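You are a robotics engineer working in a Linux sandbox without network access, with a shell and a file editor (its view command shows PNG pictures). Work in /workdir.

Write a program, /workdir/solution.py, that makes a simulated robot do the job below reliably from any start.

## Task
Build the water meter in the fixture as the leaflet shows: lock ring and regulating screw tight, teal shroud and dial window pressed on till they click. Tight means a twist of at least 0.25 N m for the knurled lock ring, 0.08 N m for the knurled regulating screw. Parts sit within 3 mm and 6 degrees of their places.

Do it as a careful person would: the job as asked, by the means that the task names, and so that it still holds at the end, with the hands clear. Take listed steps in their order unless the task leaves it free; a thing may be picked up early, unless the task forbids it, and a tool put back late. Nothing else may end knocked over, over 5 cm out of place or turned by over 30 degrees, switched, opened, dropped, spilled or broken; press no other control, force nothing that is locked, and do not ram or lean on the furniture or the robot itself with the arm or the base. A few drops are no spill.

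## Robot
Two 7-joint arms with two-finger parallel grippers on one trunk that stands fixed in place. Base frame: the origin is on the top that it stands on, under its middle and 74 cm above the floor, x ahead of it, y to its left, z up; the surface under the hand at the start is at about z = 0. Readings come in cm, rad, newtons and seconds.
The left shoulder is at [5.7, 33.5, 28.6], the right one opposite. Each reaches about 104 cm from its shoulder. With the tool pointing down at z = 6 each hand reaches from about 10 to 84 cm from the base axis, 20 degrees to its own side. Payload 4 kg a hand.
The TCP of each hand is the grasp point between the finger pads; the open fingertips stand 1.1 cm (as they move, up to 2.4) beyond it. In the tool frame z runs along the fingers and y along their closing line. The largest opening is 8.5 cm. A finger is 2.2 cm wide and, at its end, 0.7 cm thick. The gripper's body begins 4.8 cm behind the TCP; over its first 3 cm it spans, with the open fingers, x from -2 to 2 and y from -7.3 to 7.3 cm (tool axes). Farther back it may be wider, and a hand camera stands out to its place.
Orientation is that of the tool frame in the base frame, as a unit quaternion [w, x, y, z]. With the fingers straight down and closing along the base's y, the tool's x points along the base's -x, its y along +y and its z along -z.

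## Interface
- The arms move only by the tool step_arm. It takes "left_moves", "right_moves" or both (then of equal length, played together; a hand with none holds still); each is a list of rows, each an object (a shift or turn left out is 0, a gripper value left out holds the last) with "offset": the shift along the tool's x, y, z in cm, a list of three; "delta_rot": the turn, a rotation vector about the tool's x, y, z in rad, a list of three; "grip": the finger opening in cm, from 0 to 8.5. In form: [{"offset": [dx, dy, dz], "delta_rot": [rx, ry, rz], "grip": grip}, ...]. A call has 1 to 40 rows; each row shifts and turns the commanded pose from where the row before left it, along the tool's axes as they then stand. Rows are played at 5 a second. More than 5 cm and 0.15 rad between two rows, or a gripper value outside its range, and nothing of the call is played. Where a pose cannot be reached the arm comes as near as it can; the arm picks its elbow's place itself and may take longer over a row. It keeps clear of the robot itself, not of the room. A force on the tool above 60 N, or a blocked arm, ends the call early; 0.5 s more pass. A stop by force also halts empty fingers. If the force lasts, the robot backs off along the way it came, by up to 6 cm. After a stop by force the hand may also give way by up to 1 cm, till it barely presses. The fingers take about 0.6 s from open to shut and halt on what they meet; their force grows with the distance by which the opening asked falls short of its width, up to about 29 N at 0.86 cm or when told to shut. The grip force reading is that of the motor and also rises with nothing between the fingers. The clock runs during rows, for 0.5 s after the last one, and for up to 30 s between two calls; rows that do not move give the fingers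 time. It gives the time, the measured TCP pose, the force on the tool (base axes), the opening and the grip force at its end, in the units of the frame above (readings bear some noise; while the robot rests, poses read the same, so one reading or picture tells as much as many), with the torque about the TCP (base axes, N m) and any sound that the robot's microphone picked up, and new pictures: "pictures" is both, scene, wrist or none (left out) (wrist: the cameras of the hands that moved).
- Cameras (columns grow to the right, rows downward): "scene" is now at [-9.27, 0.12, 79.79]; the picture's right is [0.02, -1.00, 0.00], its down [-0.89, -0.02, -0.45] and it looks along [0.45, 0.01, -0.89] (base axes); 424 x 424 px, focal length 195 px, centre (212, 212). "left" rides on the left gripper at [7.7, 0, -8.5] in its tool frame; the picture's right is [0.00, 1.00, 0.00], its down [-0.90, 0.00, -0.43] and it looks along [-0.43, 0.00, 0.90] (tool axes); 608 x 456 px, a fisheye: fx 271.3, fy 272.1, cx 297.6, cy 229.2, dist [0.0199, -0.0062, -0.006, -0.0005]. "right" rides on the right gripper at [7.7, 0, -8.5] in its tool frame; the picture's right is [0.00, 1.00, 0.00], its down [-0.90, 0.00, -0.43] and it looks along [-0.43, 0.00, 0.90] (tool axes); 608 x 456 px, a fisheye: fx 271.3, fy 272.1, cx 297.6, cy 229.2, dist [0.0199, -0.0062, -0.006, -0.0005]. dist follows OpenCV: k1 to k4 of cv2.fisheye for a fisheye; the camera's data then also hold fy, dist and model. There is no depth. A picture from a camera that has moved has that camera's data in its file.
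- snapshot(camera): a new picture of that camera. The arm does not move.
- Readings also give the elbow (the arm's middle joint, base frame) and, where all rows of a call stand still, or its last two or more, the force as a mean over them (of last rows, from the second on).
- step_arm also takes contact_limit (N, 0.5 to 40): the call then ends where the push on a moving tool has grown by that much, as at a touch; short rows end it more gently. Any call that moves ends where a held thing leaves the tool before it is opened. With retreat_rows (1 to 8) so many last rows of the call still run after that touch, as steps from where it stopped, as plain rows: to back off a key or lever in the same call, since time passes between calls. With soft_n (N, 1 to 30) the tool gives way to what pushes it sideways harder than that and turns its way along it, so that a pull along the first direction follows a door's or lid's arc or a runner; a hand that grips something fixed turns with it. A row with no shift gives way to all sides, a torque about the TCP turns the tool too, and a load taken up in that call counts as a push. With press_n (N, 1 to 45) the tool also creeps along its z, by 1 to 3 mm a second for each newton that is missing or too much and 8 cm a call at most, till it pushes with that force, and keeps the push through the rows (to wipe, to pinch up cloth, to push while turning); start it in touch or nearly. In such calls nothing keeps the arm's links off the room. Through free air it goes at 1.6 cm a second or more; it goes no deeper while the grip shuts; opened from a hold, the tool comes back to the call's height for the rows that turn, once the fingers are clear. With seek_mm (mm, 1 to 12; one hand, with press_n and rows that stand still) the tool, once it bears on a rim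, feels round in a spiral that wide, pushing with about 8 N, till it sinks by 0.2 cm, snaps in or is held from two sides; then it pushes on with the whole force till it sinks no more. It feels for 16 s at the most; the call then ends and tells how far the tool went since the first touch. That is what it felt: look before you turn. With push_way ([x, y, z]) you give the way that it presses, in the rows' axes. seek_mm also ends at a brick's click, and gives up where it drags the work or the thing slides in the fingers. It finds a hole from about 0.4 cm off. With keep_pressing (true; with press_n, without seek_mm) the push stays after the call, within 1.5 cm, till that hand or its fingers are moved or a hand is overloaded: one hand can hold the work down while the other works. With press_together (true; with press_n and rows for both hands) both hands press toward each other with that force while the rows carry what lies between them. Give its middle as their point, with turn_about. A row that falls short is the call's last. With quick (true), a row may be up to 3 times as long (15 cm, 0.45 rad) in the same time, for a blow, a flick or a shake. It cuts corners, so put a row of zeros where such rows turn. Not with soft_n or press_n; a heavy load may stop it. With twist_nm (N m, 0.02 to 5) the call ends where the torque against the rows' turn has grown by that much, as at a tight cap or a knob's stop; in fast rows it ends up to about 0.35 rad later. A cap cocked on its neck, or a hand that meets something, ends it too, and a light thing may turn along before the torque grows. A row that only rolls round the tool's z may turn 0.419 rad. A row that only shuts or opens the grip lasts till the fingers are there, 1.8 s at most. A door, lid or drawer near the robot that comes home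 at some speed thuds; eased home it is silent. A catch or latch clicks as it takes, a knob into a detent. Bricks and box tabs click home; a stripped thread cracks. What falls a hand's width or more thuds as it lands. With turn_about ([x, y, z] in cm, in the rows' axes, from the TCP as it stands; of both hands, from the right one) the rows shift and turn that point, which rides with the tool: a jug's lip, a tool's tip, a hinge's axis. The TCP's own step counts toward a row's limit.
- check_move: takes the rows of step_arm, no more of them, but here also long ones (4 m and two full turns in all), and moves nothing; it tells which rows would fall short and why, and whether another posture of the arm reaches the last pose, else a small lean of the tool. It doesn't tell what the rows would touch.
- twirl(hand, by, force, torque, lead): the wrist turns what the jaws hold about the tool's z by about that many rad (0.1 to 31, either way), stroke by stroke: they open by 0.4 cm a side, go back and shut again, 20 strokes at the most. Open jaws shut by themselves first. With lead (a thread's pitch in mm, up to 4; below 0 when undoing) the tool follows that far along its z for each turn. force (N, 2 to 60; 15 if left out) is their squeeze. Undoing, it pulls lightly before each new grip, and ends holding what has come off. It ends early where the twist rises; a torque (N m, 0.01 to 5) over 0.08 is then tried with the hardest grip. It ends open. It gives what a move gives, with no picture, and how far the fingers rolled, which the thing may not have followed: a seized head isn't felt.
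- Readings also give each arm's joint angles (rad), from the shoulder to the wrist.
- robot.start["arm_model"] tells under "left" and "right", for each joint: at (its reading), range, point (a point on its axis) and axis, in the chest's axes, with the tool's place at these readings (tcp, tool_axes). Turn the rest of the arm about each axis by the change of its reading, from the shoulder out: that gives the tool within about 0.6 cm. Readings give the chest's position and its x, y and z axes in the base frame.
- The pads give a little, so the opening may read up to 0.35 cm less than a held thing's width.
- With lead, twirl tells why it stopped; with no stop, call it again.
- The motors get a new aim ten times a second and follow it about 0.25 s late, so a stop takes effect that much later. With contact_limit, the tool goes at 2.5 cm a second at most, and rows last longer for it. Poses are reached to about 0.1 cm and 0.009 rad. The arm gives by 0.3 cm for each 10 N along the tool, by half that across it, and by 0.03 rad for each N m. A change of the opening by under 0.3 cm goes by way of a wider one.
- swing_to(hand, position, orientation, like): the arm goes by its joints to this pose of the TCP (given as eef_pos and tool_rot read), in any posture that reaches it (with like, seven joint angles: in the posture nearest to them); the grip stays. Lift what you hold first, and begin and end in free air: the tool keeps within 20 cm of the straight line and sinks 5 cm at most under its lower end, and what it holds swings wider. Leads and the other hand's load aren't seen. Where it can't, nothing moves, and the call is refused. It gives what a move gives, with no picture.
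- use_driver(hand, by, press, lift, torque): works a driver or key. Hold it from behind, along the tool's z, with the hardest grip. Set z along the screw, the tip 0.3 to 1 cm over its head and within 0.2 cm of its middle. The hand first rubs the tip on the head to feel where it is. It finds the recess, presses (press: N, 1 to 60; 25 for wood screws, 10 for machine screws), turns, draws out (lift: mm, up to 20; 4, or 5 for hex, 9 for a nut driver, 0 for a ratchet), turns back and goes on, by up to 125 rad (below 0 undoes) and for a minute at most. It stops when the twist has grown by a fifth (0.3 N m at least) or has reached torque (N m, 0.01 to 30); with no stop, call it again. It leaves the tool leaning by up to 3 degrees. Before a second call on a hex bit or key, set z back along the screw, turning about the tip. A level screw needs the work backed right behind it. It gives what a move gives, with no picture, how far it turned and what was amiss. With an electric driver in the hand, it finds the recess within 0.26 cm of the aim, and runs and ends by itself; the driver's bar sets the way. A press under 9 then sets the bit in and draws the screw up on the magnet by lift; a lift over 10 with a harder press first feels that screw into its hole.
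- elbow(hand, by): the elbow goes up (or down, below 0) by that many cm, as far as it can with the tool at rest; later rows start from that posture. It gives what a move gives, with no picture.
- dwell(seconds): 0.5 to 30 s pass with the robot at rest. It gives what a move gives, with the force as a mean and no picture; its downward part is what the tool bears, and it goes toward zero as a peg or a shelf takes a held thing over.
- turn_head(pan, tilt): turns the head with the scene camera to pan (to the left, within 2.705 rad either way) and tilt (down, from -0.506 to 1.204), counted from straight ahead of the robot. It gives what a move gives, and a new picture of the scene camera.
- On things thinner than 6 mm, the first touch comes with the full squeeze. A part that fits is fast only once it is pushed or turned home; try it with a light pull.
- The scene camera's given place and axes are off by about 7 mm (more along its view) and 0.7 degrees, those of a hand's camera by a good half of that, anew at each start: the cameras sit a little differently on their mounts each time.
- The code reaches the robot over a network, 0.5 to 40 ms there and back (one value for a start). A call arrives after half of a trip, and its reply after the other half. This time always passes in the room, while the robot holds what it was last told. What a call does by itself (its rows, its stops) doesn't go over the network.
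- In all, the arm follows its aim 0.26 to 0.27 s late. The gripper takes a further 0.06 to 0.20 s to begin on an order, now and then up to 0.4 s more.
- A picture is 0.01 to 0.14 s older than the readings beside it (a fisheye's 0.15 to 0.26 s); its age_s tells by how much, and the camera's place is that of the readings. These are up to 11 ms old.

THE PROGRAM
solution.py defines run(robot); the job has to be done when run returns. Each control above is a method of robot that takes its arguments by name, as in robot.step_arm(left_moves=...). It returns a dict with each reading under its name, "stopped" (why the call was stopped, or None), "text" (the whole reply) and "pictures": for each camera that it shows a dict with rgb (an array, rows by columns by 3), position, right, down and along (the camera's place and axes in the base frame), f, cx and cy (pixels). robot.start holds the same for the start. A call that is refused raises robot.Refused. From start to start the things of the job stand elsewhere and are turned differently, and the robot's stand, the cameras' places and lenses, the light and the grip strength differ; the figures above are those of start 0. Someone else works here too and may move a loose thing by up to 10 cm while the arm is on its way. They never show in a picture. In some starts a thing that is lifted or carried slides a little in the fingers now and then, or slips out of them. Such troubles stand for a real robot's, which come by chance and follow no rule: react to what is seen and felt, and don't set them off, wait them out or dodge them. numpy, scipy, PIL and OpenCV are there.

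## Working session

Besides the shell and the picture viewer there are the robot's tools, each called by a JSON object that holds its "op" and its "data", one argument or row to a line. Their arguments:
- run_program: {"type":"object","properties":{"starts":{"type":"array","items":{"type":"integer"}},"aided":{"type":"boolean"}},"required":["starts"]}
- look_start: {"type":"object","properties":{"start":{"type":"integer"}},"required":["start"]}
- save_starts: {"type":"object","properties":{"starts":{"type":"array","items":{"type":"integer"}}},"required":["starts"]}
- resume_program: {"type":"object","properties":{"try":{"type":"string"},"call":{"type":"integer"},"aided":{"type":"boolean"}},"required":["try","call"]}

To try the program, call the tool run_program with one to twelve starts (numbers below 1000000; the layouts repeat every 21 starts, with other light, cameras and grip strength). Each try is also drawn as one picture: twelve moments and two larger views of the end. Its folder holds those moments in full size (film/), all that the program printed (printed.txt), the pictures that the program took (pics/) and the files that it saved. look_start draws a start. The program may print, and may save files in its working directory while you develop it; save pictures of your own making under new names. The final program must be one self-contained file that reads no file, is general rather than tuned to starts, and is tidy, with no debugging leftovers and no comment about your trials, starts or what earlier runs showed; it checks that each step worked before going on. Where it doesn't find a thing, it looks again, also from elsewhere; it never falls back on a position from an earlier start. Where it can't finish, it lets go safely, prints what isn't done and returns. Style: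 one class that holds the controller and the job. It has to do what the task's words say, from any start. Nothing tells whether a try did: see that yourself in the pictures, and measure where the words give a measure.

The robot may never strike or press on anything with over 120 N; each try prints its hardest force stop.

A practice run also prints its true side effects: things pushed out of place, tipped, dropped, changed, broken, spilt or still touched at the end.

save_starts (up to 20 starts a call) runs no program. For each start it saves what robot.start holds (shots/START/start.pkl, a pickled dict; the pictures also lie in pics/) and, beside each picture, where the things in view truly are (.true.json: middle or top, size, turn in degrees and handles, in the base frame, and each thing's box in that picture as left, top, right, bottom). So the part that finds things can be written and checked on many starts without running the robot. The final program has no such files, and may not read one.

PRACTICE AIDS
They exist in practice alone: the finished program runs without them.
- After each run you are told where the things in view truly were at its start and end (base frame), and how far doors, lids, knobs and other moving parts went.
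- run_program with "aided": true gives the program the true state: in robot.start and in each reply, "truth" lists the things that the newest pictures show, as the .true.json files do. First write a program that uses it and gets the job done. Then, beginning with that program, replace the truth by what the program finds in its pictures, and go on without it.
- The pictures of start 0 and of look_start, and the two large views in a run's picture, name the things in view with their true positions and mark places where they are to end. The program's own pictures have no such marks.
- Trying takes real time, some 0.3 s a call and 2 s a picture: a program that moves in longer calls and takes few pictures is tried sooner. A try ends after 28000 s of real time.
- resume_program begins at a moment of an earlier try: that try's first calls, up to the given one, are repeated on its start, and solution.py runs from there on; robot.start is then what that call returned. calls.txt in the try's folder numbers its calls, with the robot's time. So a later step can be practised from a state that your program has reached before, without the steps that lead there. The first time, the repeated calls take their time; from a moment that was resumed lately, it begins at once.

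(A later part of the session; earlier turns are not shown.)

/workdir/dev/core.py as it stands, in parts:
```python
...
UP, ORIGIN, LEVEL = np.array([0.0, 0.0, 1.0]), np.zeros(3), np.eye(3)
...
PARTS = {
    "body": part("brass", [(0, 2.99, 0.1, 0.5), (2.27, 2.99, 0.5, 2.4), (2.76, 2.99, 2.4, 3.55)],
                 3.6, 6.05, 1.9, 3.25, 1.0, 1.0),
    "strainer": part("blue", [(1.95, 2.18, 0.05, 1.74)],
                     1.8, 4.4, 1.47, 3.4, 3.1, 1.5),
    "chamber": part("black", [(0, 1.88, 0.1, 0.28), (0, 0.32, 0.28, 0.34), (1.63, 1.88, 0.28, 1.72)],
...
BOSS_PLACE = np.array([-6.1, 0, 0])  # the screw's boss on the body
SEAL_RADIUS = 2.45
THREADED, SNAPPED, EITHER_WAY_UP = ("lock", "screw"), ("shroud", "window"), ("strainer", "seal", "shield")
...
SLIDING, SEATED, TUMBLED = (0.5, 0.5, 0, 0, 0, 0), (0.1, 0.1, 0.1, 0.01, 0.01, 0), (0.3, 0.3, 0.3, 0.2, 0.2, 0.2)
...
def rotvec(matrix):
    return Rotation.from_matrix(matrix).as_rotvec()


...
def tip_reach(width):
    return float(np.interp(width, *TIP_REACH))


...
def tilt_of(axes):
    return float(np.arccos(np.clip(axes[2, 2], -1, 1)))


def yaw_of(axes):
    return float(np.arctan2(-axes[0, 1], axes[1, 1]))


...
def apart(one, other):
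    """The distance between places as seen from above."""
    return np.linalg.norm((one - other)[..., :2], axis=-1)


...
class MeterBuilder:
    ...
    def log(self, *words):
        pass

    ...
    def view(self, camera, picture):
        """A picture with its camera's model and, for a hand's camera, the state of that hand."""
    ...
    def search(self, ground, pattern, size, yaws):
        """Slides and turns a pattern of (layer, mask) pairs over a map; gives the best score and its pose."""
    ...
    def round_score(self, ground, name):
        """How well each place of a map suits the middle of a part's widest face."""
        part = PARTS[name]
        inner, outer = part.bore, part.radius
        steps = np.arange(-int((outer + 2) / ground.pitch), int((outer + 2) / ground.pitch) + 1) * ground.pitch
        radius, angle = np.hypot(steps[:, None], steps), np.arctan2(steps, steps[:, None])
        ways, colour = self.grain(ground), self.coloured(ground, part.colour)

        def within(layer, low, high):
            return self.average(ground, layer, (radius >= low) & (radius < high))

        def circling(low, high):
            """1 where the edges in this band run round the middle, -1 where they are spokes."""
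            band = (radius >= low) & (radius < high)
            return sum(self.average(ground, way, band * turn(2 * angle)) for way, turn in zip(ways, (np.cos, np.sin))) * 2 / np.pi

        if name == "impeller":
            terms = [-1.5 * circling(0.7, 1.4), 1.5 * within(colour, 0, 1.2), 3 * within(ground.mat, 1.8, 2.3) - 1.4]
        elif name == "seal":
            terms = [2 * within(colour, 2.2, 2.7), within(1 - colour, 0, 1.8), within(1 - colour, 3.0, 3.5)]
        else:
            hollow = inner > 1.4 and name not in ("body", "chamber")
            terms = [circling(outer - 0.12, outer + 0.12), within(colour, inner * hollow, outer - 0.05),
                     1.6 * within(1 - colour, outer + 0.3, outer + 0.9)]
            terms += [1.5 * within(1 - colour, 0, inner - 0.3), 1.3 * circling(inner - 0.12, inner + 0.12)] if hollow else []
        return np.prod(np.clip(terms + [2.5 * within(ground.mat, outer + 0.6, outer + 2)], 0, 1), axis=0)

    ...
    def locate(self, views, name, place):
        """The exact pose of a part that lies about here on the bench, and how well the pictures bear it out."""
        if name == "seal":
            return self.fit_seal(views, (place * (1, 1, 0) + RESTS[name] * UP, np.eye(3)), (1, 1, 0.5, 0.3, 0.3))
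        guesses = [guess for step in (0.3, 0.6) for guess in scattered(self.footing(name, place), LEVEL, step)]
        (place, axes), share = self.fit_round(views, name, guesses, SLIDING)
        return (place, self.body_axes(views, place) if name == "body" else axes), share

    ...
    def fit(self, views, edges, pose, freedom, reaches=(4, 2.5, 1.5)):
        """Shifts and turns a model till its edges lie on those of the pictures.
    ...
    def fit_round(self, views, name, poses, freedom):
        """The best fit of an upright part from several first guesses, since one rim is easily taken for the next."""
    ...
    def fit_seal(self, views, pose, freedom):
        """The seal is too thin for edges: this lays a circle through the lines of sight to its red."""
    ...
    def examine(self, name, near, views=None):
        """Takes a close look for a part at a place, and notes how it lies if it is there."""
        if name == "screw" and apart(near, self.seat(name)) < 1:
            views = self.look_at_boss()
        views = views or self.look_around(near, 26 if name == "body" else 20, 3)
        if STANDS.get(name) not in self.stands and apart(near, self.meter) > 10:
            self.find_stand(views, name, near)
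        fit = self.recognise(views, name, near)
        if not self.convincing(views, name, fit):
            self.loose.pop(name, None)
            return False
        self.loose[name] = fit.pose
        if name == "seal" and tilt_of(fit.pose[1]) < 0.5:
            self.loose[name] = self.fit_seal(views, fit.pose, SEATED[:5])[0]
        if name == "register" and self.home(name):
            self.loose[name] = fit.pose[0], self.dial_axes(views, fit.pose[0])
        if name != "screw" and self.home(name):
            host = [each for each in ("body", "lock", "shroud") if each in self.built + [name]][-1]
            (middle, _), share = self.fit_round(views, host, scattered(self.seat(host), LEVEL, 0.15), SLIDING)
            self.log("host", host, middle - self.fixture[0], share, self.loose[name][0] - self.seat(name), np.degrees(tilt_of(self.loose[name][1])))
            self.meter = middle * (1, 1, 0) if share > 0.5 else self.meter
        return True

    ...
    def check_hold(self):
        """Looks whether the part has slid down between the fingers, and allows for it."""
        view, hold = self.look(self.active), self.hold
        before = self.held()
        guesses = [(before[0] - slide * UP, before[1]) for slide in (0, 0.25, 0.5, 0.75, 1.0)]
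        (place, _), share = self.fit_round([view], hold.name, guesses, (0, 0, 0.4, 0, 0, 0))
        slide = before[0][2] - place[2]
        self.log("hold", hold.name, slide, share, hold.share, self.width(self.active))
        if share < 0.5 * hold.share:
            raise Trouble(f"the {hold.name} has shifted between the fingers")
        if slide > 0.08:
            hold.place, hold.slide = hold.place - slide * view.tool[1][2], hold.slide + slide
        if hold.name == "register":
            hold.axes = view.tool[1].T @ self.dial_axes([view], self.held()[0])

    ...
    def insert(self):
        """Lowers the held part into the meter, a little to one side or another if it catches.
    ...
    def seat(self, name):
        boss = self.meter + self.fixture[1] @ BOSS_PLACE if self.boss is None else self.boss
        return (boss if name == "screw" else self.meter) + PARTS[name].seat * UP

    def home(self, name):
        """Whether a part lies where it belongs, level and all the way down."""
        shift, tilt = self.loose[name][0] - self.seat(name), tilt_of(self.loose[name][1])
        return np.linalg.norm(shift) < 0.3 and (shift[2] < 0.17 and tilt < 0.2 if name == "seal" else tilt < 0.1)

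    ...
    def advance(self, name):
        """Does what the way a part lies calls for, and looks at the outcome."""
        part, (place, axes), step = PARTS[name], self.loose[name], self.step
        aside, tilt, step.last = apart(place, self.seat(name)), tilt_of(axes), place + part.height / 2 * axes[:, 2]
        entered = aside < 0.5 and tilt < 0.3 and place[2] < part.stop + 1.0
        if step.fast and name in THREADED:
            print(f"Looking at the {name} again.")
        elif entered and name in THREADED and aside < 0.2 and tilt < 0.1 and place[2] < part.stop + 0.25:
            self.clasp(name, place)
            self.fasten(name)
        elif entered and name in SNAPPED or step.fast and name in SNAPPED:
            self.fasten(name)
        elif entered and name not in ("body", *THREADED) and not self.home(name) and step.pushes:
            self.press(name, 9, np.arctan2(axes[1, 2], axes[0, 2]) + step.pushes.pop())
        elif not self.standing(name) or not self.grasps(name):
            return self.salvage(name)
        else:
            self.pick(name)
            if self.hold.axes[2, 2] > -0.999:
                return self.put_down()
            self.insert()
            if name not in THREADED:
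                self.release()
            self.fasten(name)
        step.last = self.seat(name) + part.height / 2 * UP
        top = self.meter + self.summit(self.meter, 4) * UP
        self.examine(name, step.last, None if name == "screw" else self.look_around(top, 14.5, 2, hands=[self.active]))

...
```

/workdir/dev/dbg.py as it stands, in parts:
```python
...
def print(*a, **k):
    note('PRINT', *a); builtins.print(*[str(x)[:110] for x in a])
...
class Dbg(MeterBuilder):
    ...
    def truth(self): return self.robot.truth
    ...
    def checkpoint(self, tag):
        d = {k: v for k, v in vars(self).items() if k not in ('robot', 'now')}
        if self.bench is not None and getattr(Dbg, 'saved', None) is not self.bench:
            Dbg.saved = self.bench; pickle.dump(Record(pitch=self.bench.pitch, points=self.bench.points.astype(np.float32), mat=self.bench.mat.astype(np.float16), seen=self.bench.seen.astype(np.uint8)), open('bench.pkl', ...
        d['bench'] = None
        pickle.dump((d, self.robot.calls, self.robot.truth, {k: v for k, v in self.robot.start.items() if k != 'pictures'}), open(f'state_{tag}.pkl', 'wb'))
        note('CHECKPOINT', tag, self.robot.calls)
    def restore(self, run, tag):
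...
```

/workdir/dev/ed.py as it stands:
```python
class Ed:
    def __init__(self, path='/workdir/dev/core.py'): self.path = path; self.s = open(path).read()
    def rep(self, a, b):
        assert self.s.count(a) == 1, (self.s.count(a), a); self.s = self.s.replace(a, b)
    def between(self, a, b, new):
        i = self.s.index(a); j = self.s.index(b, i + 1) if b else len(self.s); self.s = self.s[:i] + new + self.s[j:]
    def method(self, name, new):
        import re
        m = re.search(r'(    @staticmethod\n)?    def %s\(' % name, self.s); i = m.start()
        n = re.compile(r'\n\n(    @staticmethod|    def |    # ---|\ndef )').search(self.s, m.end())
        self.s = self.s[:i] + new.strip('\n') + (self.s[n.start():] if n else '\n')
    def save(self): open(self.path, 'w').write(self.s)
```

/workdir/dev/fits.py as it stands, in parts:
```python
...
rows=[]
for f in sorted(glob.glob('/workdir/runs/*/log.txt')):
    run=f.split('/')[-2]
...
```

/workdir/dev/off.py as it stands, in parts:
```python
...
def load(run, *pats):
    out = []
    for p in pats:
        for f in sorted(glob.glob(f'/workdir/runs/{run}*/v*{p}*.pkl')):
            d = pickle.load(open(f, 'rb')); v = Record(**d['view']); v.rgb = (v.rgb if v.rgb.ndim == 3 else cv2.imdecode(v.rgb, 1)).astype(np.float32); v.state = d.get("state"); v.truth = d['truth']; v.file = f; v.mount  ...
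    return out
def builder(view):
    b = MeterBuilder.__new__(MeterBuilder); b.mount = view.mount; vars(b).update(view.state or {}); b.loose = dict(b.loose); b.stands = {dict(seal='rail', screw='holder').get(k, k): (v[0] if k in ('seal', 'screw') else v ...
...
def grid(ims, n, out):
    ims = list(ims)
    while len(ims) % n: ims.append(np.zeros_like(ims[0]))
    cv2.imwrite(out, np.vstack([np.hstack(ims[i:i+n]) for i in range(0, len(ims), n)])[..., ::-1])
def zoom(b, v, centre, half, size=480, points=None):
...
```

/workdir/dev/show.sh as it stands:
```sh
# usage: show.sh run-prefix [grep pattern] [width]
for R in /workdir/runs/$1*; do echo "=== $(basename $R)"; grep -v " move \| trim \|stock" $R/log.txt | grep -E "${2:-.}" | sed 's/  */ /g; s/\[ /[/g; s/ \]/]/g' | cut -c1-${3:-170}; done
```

```bash
cd /workdir/dev; cat > w5.py <<'EOF'
from off import *
import sys
name=sys.argv[1]
for R in sorted(glob.glob('/workdir/runs/03[789]_*')):
    run=R.split('/')[-1]; vs=load(run,f'_{name}_check_hold')
    if not vs: continue
    v=vs[0]; b=builder(v); h=b.hold; place=v.tool[0]+v.tool[1]@h.place; axes=v.tool[1]@h.axes
    mid=place+PARTS[name].height/2*axes[:,2]
    err=np.array(v.truth[name]['centre'])-mid
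    L=open(R+'/log.txt').read(); L=L[L.index('CHECKPOINT '+name):]
    m=re.search(r'lowered %s (\[.*?\])'%name,L); t=re.search(r'truth \w+ err .*? tilt (\d+)',L[m.end():]) if m else None
    print(run[-2:],b.active[0],'err base',err.round(2),'tool',(err@v.tool[1]).round(2),'hold',h.place.round(2),'tilt',v.truth[name]['tilt'],'meter err',(np.array(v.truth['body']['centre'])-b.meter)[:2].round(2),'yaw %.0f'%np.degrees(yaw_of(v.tool[1])),re.sub(' +',' ',m[1]) if m else '', 'END',t[1] if t else '')
EOF
python3 w5.py seal
```

```text
64 l err base [-0.02 -0.08  0.04] tool [ 0.07  0.03 -0.04] hold [-0.06  0.01  1.92] tilt 3 meter err [ 0.03 -0.02] yaw 100 [-0.04 -0.04 0.18] END 0
65 l err base [-0.04 -0.12  0.08] tool [ 0.12  0.04 -0.08] hold [-0.23 -0.05  2.1 ] tilt 3 meter err [-0.03 -0.06] yaw 90 [-0.02 -0.03 -0.01] END 0
70 l err base [-0.04  0.02 -0.02] tool [-0.03  0.03  0.02] hold [ 0.07 -0.    1.88] tilt 2 meter err [ 0.   -0.02] yaw 100 [-0.04 -0.06 0.2 ] END 0
76 r err base [-0.02  0.05  0.03] tool [ 0.03 -0.05 -0.03] hold [-0.08 -0.    1.94] tilt 2 meter err [ 0.04 -0.02] yaw -120 [-0.04 -0.07 0.16] END 0
66 l err base [-0.04 -0.04  0.07] tool [ 0.03  0.04 -0.07] hold [-0.01 -0.    2.07] tilt 2 meter err [ 0.05 -0.05] yaw 100 [-0. -0.02 0.02] END 0
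67 l err base [ 7.   16.64 -5.99] tool [-15.08  -9.9    6.01] hold [-0.06 -0.01  2.36] tilt 0 meter err [ 0.01 -0.02] yaw 100 [ 0.06 -0. -0.06] END 12
79 l err base [-0.02  0.01  0.03] tool [-0.01  0.02 -0.03] hold [ 0.13 -0.    1.93] tilt 1 meter err [ 0.03 -0.03] yaw 110 [ 0.01 -0.07 0.17] END 0
80 r err base [0.07 0.02 0.05] tool [ 0.05  0.06 -0.05] hold [-0.06 -0.02  1.91] tilt 3 meter err [-0.02  0.04] yaw -120 [-0.06 0.07 0.18] END 0
81 l err base [-0.04 -0.13  0.06] tool [ 0.13  0.04 -0.06] hold [-0.12  0.01  1.89] tilt 3 meter err [0.02 0.02] yaw 90 [-0.03 -0.06 0.19] END 5
82 l err base [ 0.06 -0.06  0.11] tool [ 0.08 -0.03 -0.11] hold [ 0.27 -0.03  1.97] tilt 3 meter err [-0.    0.01] yaw 110 [ 0. -0.02 0.11] END 0
83 l err base [-0.04 -0.14  0.06] tool [ 0.13  0.06 -0.06] hold [-0.09 -0.04  1.99] tilt 2 meter err [ 0.01 -0.02] yaw 101 [-0.01 -0.01 0.1 ] END 0
84 l err base [-0.01 -0.2   0.29] tool [ 0.2   0.05 -0.29] hold [-0.01 -0.09  2.  ] tilt 7 meter err [-0.05 -0.01] yaw 100 [-0.08 -0.08 0.09] END 15
85 l err base [ 0.07 -0.26  0.33] tool [ 0.26 -0.03 -0.33] hold [-0.2  -0.01  1.98] tilt 4 meter err [-0.    0.06] yaw 100 [-0.06 0.04 0.12] END 16
86 l err base [ 0.01 -0.22  0.56] tool [ 0.22 -0.01 -0.56] hold [-0.7   0.02  2.27] tilt 9 meter err [-0.01  0.01] yaw 91 [-0.04 -0. -0.18] END 0
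87 l err base [-0.09 -0.15  0.36] tool [ 0.13  0.11 -0.36] hold [-0.08 -0.08  1.95] tilt 4 meter err [-0.05 -0.05] yaw 101 [0.04 0.07 0.13] END 0
88 r err base [0.02 0.03 0.1 ] tool [ 0.03  0.02 -0.1 ] hold [-0.8   0.04  1.97] tilt 1 meter err [-0.04 -0.02] yaw -90 [-0.01 0.07 0.13] END 0
89 r err base [0.05 0.31 0.73] tool [ 0.31  0.04 -0.73] hold [-0.3   0.    2.16] tilt 18 meter err [-0.03 -0.05] yaw -90 [ 0.07 0.06 -0.04] END 16
90 l err base [-0.06 -0.13  0.13] tool [ 0.13  0.06 -0.13] hold [ 0.03 -0.03  1.93] tilt 3 meter err [ 0.02 -0.03] yaw 90 [-0.02 -0.11 0.16] END 16
91 l err base [0.   0.01 0.03] tool [-0.01 -0.   -0.03] hold [0.11 0.01 1.92] tilt 1 meter err [-0.03 -0.  ] yaw 100 [0.01 0.01 0.17] END 0
```

```bash
cd /workdir/dev; cat > w6.py <<'EOF'
from off import *
import sys
name='seal'; ims=[]
for R in sorted(glob.glob('/workdir/runs/03[789]_*')):
    run=R.split('/')[-1]; vs=load(run,f'_{name}_check_hold')
    if not vs or run[-2:]=='67': continue
    v=vs[0]; b=builder(v); h=b.hold; place=v.tool[0]+v.tool[1]@h.place; axes=v.tool[1]@h.axes
    t=np.array(v.truth[name]['centre'])
    pose=(place,axes)
    for k in range(2): pose,share=b.fit_seal([v],pose,(0.4,0.4,0.4,0.2,0.2))
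    err=t-pose[0]-0.15*pose[1][:,2]
    print(run[-2:],b.active[0],'old',((t-place-0.15*axes[:,2])@v.tool[1]).round(2),'new',(err@v.tool[1]).round(2),'tilt',v.truth[name]['tilt'],np.degrees(rotvec(pose[1]@axes.T)@v.tool[1]).round(1),'share %.2f'%share, 'z over tips %.2f'%(tip_reach(v.opening)-(t-v.tool[0])@v.tool[1][:,2]))
    if run[-2:] in '84 85 86 89 90 91': ims.append(zoom(b,v,t,80,400))
grid(ims,3,'/tmp/a.png')
EOF
python3 w6.py
```

```text
64 l old [ 0.07  0.03 -0.04] new [ 0.11  0.08 -0.07] tilt 3 [-2.6 -0.6 -0. ] share 0.97 z over tips 0.34
65 l old [ 0.12  0.04 -0.08] new [ 0.17  0.02 -0.15] tilt 3 [ 2.4 -1.7  0. ] share 0.97 z over tips 0.22
70 l old [-0.03  0.03  0.02] new [ 0.02  0.06 -0.04] tilt 2 [-0.8 -3.1 -0. ] share 0.97 z over tips 0.32
76 r old [ 0.03 -0.05 -0.03] new [ 0.11 -0.06 -0.18] tilt 2 [ 0.9 -2.3  0. ] share 1.00 z over tips 0.33
66 l old [ 0.03  0.04 -0.07] new [ 0.13  0.07 -0.22] tilt 2 [-2.  -1.5 -0. ] share 0.94 z over tips 0.23
79 l old [-0.01  0.02 -0.03] new [ 0.1   0.06 -0.15] tilt 1 [-1.4 -0.6 -0. ] share 0.89 z over tips 0.33
80 r old [ 0.05  0.06 -0.05] new [ 0.07  0.01 -0.09] tilt 3 [ 2.4 -0.4  0. ] share 1.00 z over tips 0.36
81 l old [ 0.13  0.04 -0.06] new [ 0.13  0.09 -0.07] tilt 3 [-4.6 -2.1 -0. ] share 1.00 z over tips 0.39
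82 l old [ 0.08 -0.03 -0.11] new [ 0.08 -0.04 -0.15] tilt 3 [ 2.3 -2.6  0. ] share 0.92 z over tips 0.35
83 l old [ 0.13  0.06 -0.06] new [ 0.13  0.06 -0.13] tilt 2 [ 1.  -2.5  0. ] share 0.94 z over tips 0.29
84 l old [ 0.2   0.05 -0.29] new [ 0.17 -0.01 -0.21] tilt 7 [ 6.1  2.3 -0. ] share 0.97 z over tips 0.51
85 l old [ 0.26 -0.03 -0.33] new [ 0.16  0.01 -0.19] tilt 4 [-4.3 -0.4  0. ] share 0.94 z over tips 0.57
86 l old [ 0.22 -0.01 -0.56] new [ 0.11  0.03 -0.13] tilt 9 [-10.   -2.2  -0. ] share 0.97 z over tips 0.53
87 l old [ 0.13  0.11 -0.36] new [ 0.07  0.08 -0.28] tilt 4 [ 3.1 -0.7  0. ] share 0.97 z over tips 0.64
88 r old [ 0.03  0.02 -0.1 ] new [ 0.13  0.02 -0.2 ] tilt 1 [-0.8 -0.4 -0. ] share 0.97 z over tips 0.35
89 r old [ 0.31  0.04 -0.73] new [ 0.22 -0.   -0.21] tilt 18 [-14.2 -12.7   0.1] share 0.92 z over tips 0.82
90 l old [ 0.13  0.06 -0.13] new [ 0.17  0.04 -0.2 ] tilt 3 [ 3.  -1.3  0. ] share 0.86 z over tips 0.43
91 l old [-0.01 -0.   -0.03] new [ 0.1   0.04 -0.16] tilt 1 [-1.2 -1.2 -0. ] share 0.94 z over tips 0.35
```

View /tmp/a.png

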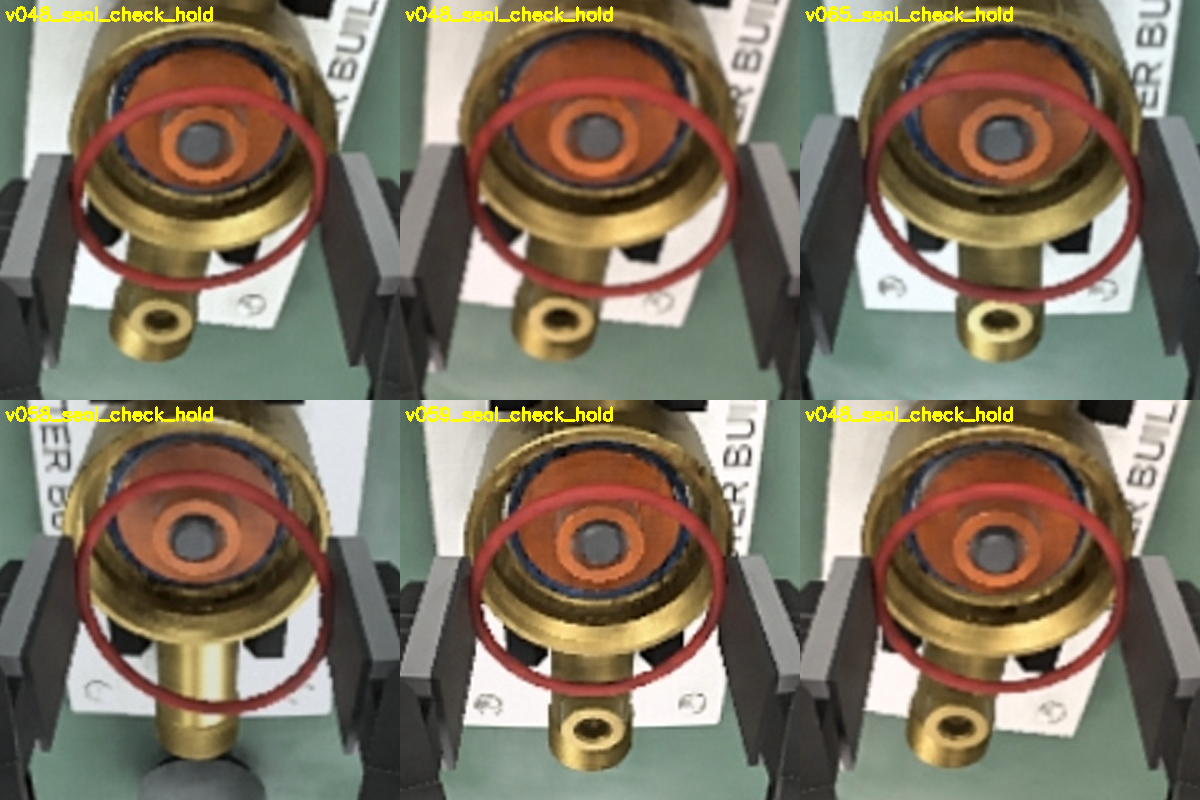

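```bash
cd /workdir/dev; cat > w7.py <<'EOF'
from off import *
import sys, core
name='seal'
for rad in (2.45,2.41):
  core.SEAL_RADIUS=rad; E={'hold':[], 'spot':[], 'seat':[]}
  for R in sorted(glob.glob('/workdir/runs/03[79]_*')):
    run=R.split('/')[-1]; vs=load(run,f'_{name}_check_hold')
    v=vs[0]; b=builder(v); h=b.hold; pose=v.tool[0]+v.tool[1]@h.place, v.tool[1]@h.axes
    pose,share=b.fit_seal([v],pose,(0.4,0.4,0.4,0.2,0.2))
    E['hold'].append((np.array(v.truth[name]['centre'])-pose[0]-0.15*pose[1][:,2])@v.tool[1])
    vs=load(run,'_seal_approach')[:2]; b=builder(vs[-1]); t=vs[-1].truth[name]
    pose,share=b.locate(vs,name,np.array(t['centre'])+0.1)
    E['spot'].append(np.r_[np.array(t['centre'])-pose[0]-0.15*pose[1][:,2], t['tilt']-np.degrees(tilt_of(pose[1]))])
    vs=load(run,'_seal_advance')[:2]; b=builder(vs[-1]); t=vs[-1].truth[name]
    pose=b.seat(name),LEVEL
    for k in range(2): pose,share=b.fit_seal(vs,pose,(0.3,0.3,0.3,0.2,0.2))
    E['seat'].append(np.r_[np.array(t['centre'])-pose[0]-0.15*pose[1][:,2], t['tilt']-np.degrees(tilt_of(pose[1]))])
    if rad<2.42: print(run[-2:],'spot',E['spot'][-1].round(2),'seat',E['seat'][-1].round(2),t['tilt'],'aside %.2f'%apart(pose[0],b.seat(name)),'z %.2f'%pose[0][2], 'share %.2f'%share)
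  for k in E: print(rad,k,np.mean(E[k],0).round(2),np.std(E[k],0).round(2))
EOF
python3 w7.py
```

```text
2.45 hold [ 0.1   0.03 -0.13] [0.05 0.04 0.08]
2.45 spot [ 0.01  0.01  0.03 -0.33] [0.03 0.03 0.05 0.67]
2.45 seat [ 0.04  0.03  0.07 -6.82] [0.08 0.06 0.18 4.87]
64 spot [ 0.04 -0.05 -0.01 -1.06] seat [  0.02  -0.     0.48 -18.88] 0 aside 0.03 z 2.98 share 0.97
65 spot [-0.05  0.   -0.16  0.02] seat [-0.   -0.02 -0.14 -6.05] 0 aside 0.05 z 3.59 share 0.92
70 spot [-0.04  0.01 -0.06  0.2 ] seat [ 0.01 -0.01 -0.05 -2.71] 0 aside 0.11 z 3.50 share 0.92
76 spot [ 0.01 -0.   -0.    0.85] seat [ 0.05 -0.01 -0.01 -3.71] 0 aside 0.01 z 3.46 share 1.00
80 spot [-0.03 -0.05 -0.07 -1.24] seat [ 0.09 -0.    0.03 -1.4 ] 0 aside 0.18 z 3.42 share 1.00
81 spot [ 0.04 -0.03  0.02 -1.03] seat [ 0.03 -0.06 -0.15 -4.15] 5 aside 0.14 z 3.70 share 1.00
82 spot [-0.03  0.   -0.06 -1.05] seat [-0.11  0.03 -0.01 -4.04] 0 aside 0.15 z 3.46 share 0.81
83 spot [-0.03 -0.01 -0.04 -0.91] seat [ 0.1  -0.   -0.05 -5.65] 0 aside 0.07 z 3.50 share 0.89
84 spot [ 0.03  0.02  0.06 -1.55] seat [ 0.05  0.01 -0.08 -2.17] 15 aside 0.29 z 4.04 share 1.00
85 spot [-0.05  0.02  0.02 -0.98] seat [-0.    0.09 -0.13 -2.5 ] 16 aside 0.28 z 4.08 share 1.00
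86 spot [-0.03  0.04 -0.06  0.09] seat [ 0.06  0.09  0.04 -0.29] 0 aside 0.19 z 3.41 share 0.86
87 spot [ 0.02 -0.02  0.07  0.59] seat [ 0.03  0.02  0.09 -2.31] 0 aside 0.11 z 3.36 share 0.89
88 spot [-0.05  0.04 -0.03 -0.06] seat [-0.05  0.07  0.04 -3.13] 0 aside 0.14 z 3.41 share 0.97
89 spot [ 0.04  0.05 -0.09 -0.13] seat [-0.07  0.04 -0.11 -2.8 ] 16 aside 0.22 z 4.06 share 1.00
90 spot [-0.01  0.04 -0.04  1.42] seat [-0.   -0.03 -0.08 -0.71] 16 aside 0.26 z 4.03 share 1.00
91 spot [-0.02  0.02 -0.06  0.1 ] seat [  0.05  -0.02   0.31 -12.74] 0 aside 0.08 z 3.14 share 0.92
2.41 hold [-0.02  0.03  0.03] [0.05 0.04 0.08]
2.41 spot [-0.01  0.01 -0.03 -0.3 ] [0.03 0.03 0.06 0.82]
2.41 seat [ 0.02  0.01  0.01 -4.58] [0.05 0.04 0.16 4.63]
```

```bash
cd /workdir/dev; cat > /tmp/e4.py <<'EOF'
import sys; sys.path.insert(0,'/workdir/dev')
from ed import Ed
e=Ed()
e.rep('SEAL_RADIUS = 2.45','SEAL_RADIUS = 2.42')
e.rep('self.loose[name] = self.fit_seal(views, fit.pose, SEATED[:5])[0]','self.loose[name] = self.fit_seal(views, fit.pose, TUMBLED[:5])[0]')
e.rep('''(place, _), share = self.fit_round([view], hold.name, guesses, (0, 0, 0.4, 0, 0, 0))''','''(place, _), share = self.fit_round([view], hold.name, guesses, TUMBLED if hold.name == "seal" else (0, 0, 0.4, 0, 0, 0))''')
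e.rep('''        if slide > 0.08:
            hold.place''','''        if hold.name == "seal":
            hold.place = hold.place + (place - before[0]) * (1, 1, 0) @ view.tool[1]
        elif slide > 0.08:
            hold.place''')
e.rep('''        if share < 0.5 * hold.share:''','''        if share < 0.5 * hold.share or np.linalg.norm(place - before[0]) > 1.6:''')
e.rep('''"""Looks whether the part has slid down between the fingers, and allows for it."""''','''"""Looks whether the part has slid between the fingers, and allows for it."""''')
e.rep('''        return np.linalg.norm(shift) < 0.3 and (shift[2] < 0.17 and tilt < 0.2 if name == "seal" else tilt < 0.1)''',
'''        if name == "seal":
            return np.hypot(*shift[:2]) < 0.35 and abs(shift[2]) < 0.4 and tilt < 0.35
        return np.linalg.norm(shift) < 0.3 and tilt < 0.1''')
e.rep('entered = aside < 0.5 and tilt < 0.3 and','entered = aside < 0.5 and tilt < (0.5 if name == "seal" else 0.3) and')
e.save()
EOF
python3 /tmp/e4.py; cd ..; for p in "81 body strainer" "83 plate shield" "86 seal plate" "88 seal plate"; do set -- $p; sh dev/show.sh 039_start$1 "." 190 | sed -n "/CHECKPOINT $2/,/CHECKPOINT $3/p" | grep -v "check\|hunch" | head -20; done
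```

```text
CHECKPOINT body 66
[140 #70] boss ends [0.28, 0.77]
[140 #70] spot body [np.float32(0.75), np.float32(0.75)] [14.48 17.97 0.] 0.672 0.3
[148 #76] gripped body 6.08 6.05 27.3 [0.01 -0. 0.06]
[149 #78] held body 0.538 [0.03 0.01 0.]
PRINT Trying again: the body did not come up with the hand.
[182 #103] fit body [14.62 18.09 0.] off seat [-12.89 23.07 -1.] tilt 0.0 share 0.484 look 0.919 colour 0.798 gap 0.1 merit 108.715
 truth True err [0.02 -0.01 0.] tilt 0 yaw -61.0 
[213 #107] boss ends [0.28, 0.73]
[213 #107] spot body [np.float32(0.74), np.float32(0.74)] [14.59 18.11 0.] 0.651 0.3
[221 #112] gripped body 6.08 6.05 27.4 [-0.02 0.02 -0.01]
[222 #114] held body 0.514 [0.01 0.04 0.]
[228 #118] hold body 0.042 0.486 0.514 6.08
[237 #120] lowered body [0.08 0.15 -0.02] [0.8, 0.8, -2.9] 6.08
[254 #132] fit body [27.51 -4.84 0.99] off seat [0. 0.14 -0.01] tilt 1.471 share 0.454 look 0.896 colour 0.811 gap -0.151 merit 103.957
 truth True err [0.02 0.01 -0.01] tilt 0 yaw -90.0 
[254 #132] host body [0.01 0.06 1.] 0.636 [0. 0.14 -0.01] 1.471
[289 #140] boss [-0.03 0.04 1.] 0.515
TRUTH body [-0.01 0.08] [1.0, 4.6] 0 -90.0
CHECKPOINT strainer 140
CHECKPOINT plate 381
[642 #385] spot plate [np.float32(0.87), np.float32(0.87)] [16.96 -3.74 0.] 0.68 0.3
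[649 #390] gripped plate 2.72 2.75 35.6 [0.12 -0.04 0.08]
[650 #392] held plate 0.661 [0.14 -0.06 0.]
[655 #396] hold plate 0.926 0.214 0.661 0.0
PRINT Trying again: the plate has shifted between the fingers.
[680 #420] fit plate [27.68 5.02 3.7] off seat [0.1 -0.01 0.] tilt 0.791 share 0.623 look 0.702 colour 0.984 gap 0.065 merit 52.772
 truth True err [0.08 0.01 -0.05] tilt 0 yaw -78.0 
[680 #420] host body [0.06 0.02 1.] 0.623 [0.1 -0.01 0.] 0.791
TRUTH plate [0.09 0.] [3.7, 5.0] 0 -78.0
CHECKPOINT shield 420
CHECKPOINT seal 280
[471 #288] spot seal [np.float32(1.0), np.float32(1.0)] [38.78 28.88 0.65] 1.0 0.3
[471 #288] stand seal 0.554 [37.03 28.93 0.] 1.751
[483 #298] gripped seal 4.99 5.2 5.7 [0.17 0. 0.19]
[484 #300] held seal 0.694 [-0.23 -0.04 0.]
PRINT Trying again: the seal did not come up with the hand.
[495 #305] put down seal [36.64 17.14 0.] [-0.05 0.06 -0.18] 0.006 [-0. -0. -1.]
[522 #329] fit seal [38.73 28.71 0.58] off seat [16.22 28.62 -2.82] tilt 15.323 share 0.746 look 1.368 colour 0.847 gap -0.11 merit 153.249
 truth True err [-0.03 0.01 -0.08] tilt 16 yaw -88.0 
[538 #337] spot seal [np.float32(1.0), np.float32(1.0)] [38.74 28.72 0.64] 1.0 0.3
[546 #345] spot seal [np.float32(1.0), np.float32(1.0)] [38.75 28.74 0.64] 1.0 0.3
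[546 #345] stand seal 0.529 [37. 28.99 0.] 1.768
[559 #353] gripped seal 5.16 5.2 11.4 [0.08 -0.06 0.15]
[560 #355] held seal 0.833 [-0.28 -0.07 0.]
[567 #359] hold seal -0.413 0.778 0.833 5.11
[572 #362] lowered seal [-0.04 -0. -0.18] [-0.9, 0.3, 1.0] 5.11
[584 #374] fit seal [22.41 0.1 3.36] off seat [-0.1 0.01 -0.04] tilt 0.324 share 0.559 look 1.003 colour 0.372 gap -0.053 merit 81.158
 truth True err [-0.09 0.1 -0.09] tilt 0 yaw -179.0 
[584 #374] host body [-0.01 0.03 1.] 0.695 [-0.08 -0.22 -0.07] 3.098
TRUTH seal [-0.01 -0.01] [3.4, 3.7] 0 -179.0
CHECKPOINT seal 237
[422 #245] spot seal [np.float32(1.0), np.float32(1.0)] [41.83 38.52 0.42] 1.0 0.3
[422 #245] stand seal 0.437 [42.08 34.27 0.] 4.257
[436 #253] gripped seal 5.17 5.2 17.6 [-0.02 -0.02 0.04]
[438 #255] held seal 0.944 [-0.06 0.01 0.]
PRINT Trying again: the left hand did not get where it should (stopped in row 10 (left hand): the held thing left the tool; the commanded pose is now the measured one).
[471 #281] fit seal [39.88 33.3 0.54] off seat [12.35 28.19 -2.86] tilt 13.845 share 0.683 look 1.36 colour 0.854 gap -0.085 merit 130.009
 truth True err [0.05 0. -0.12] tilt 14 yaw -109.0 
[485 #289] spot seal [np.float32(1.0), np.float32(1.0)] [39.86 33.28 0.58] 1.0 0.3
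[496 #297] spot seal [np.float32(1.0), np.float32(1.0)] [39.87 33.27 0.62] 1.0 0.3
[496 #297] stand seal 0.539 [42.02 34.02 0.] 2.277
[510 #307] gripped seal 4.92 5.2 5.7 [-0.03 -0.23 0.18]
PRINT Trying again: the fingers did not get the seal.
[542 #331] fit seal [40.08 32.86 0.57] off seat [12.55 27.74 -2.83] tilt 14.375 share 0.752 look 1.368 colour 0.861 gap -0.087 merit 154.877
 truth True err [0.05 -0.04 -0.09] tilt 15 yaw -104.0 
[557 #339] spot seal [np.float32(1.0), np.float32(1.0)] [40.05 32.87 0.64] 1.0 0.3
[567 #347] spot seal [np.float32(1.0), np.float32(1.0)] [40.05 32.86 0.64] 1.0 0.3
[567 #347] stand seal 0.564 [42. 33.91 0.] 2.215
[589 #358] gripped seal 5.12 5.2 18.7 [0. 0.07 0.03]
[590 #360] held seal 0.972 [0.12 0.11 0.]
```

```bash
cd /workdir; ls; ls dev; wc -l dev/core.py; ls runs | tail -20
```

```text
dev
layouts.txt
pics
runs
shots
solution.py
start0
ba.py
ba2.py
ba3.py
ba4.py
bag.py
base.py
bias.py
cal0.pkl
core.py
core_v1.py
core_v2.py
core_v3.py
core_v4pre.py
core_v5pre.py
d1.py
dbg.py
e1.py
ed.py
fits.py
full.py
m36.py
m37.py
m38.py
mosaic.py
off.py
ov.py
r1.py
r2.py
r3.py
r4.py
r5.py
r6.py
r7.py
radii.py
rec.py
rect.py
rz.py
sc.py
sc2.py
show.sh
st1.py
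st2.py
st3.py
t1.py
t2.py
t3.py
t4.py
t5.py
t6.py
t7.py
t8.py
t9.py
u1.py
u2.py
u3.py
u4.py
u5.py
u6.py
u7.py
u8.py
u9.py
v1.py
w1.py
w2.py
w3.py
w4.py
w5.py
w6.py
w7.py
x1.py
x2.py
x3.py
x4.py
1758 dev/core.py
037_start70
037_start76
038_start63
038_start66
038_start67
038_start68
038_start77
038_start79
039_start80
039_start81
039_start82
039_start83
039_start84
039_start85
039_start86
039_start87
039_start88
039_start89
039_start90
039_start91
```

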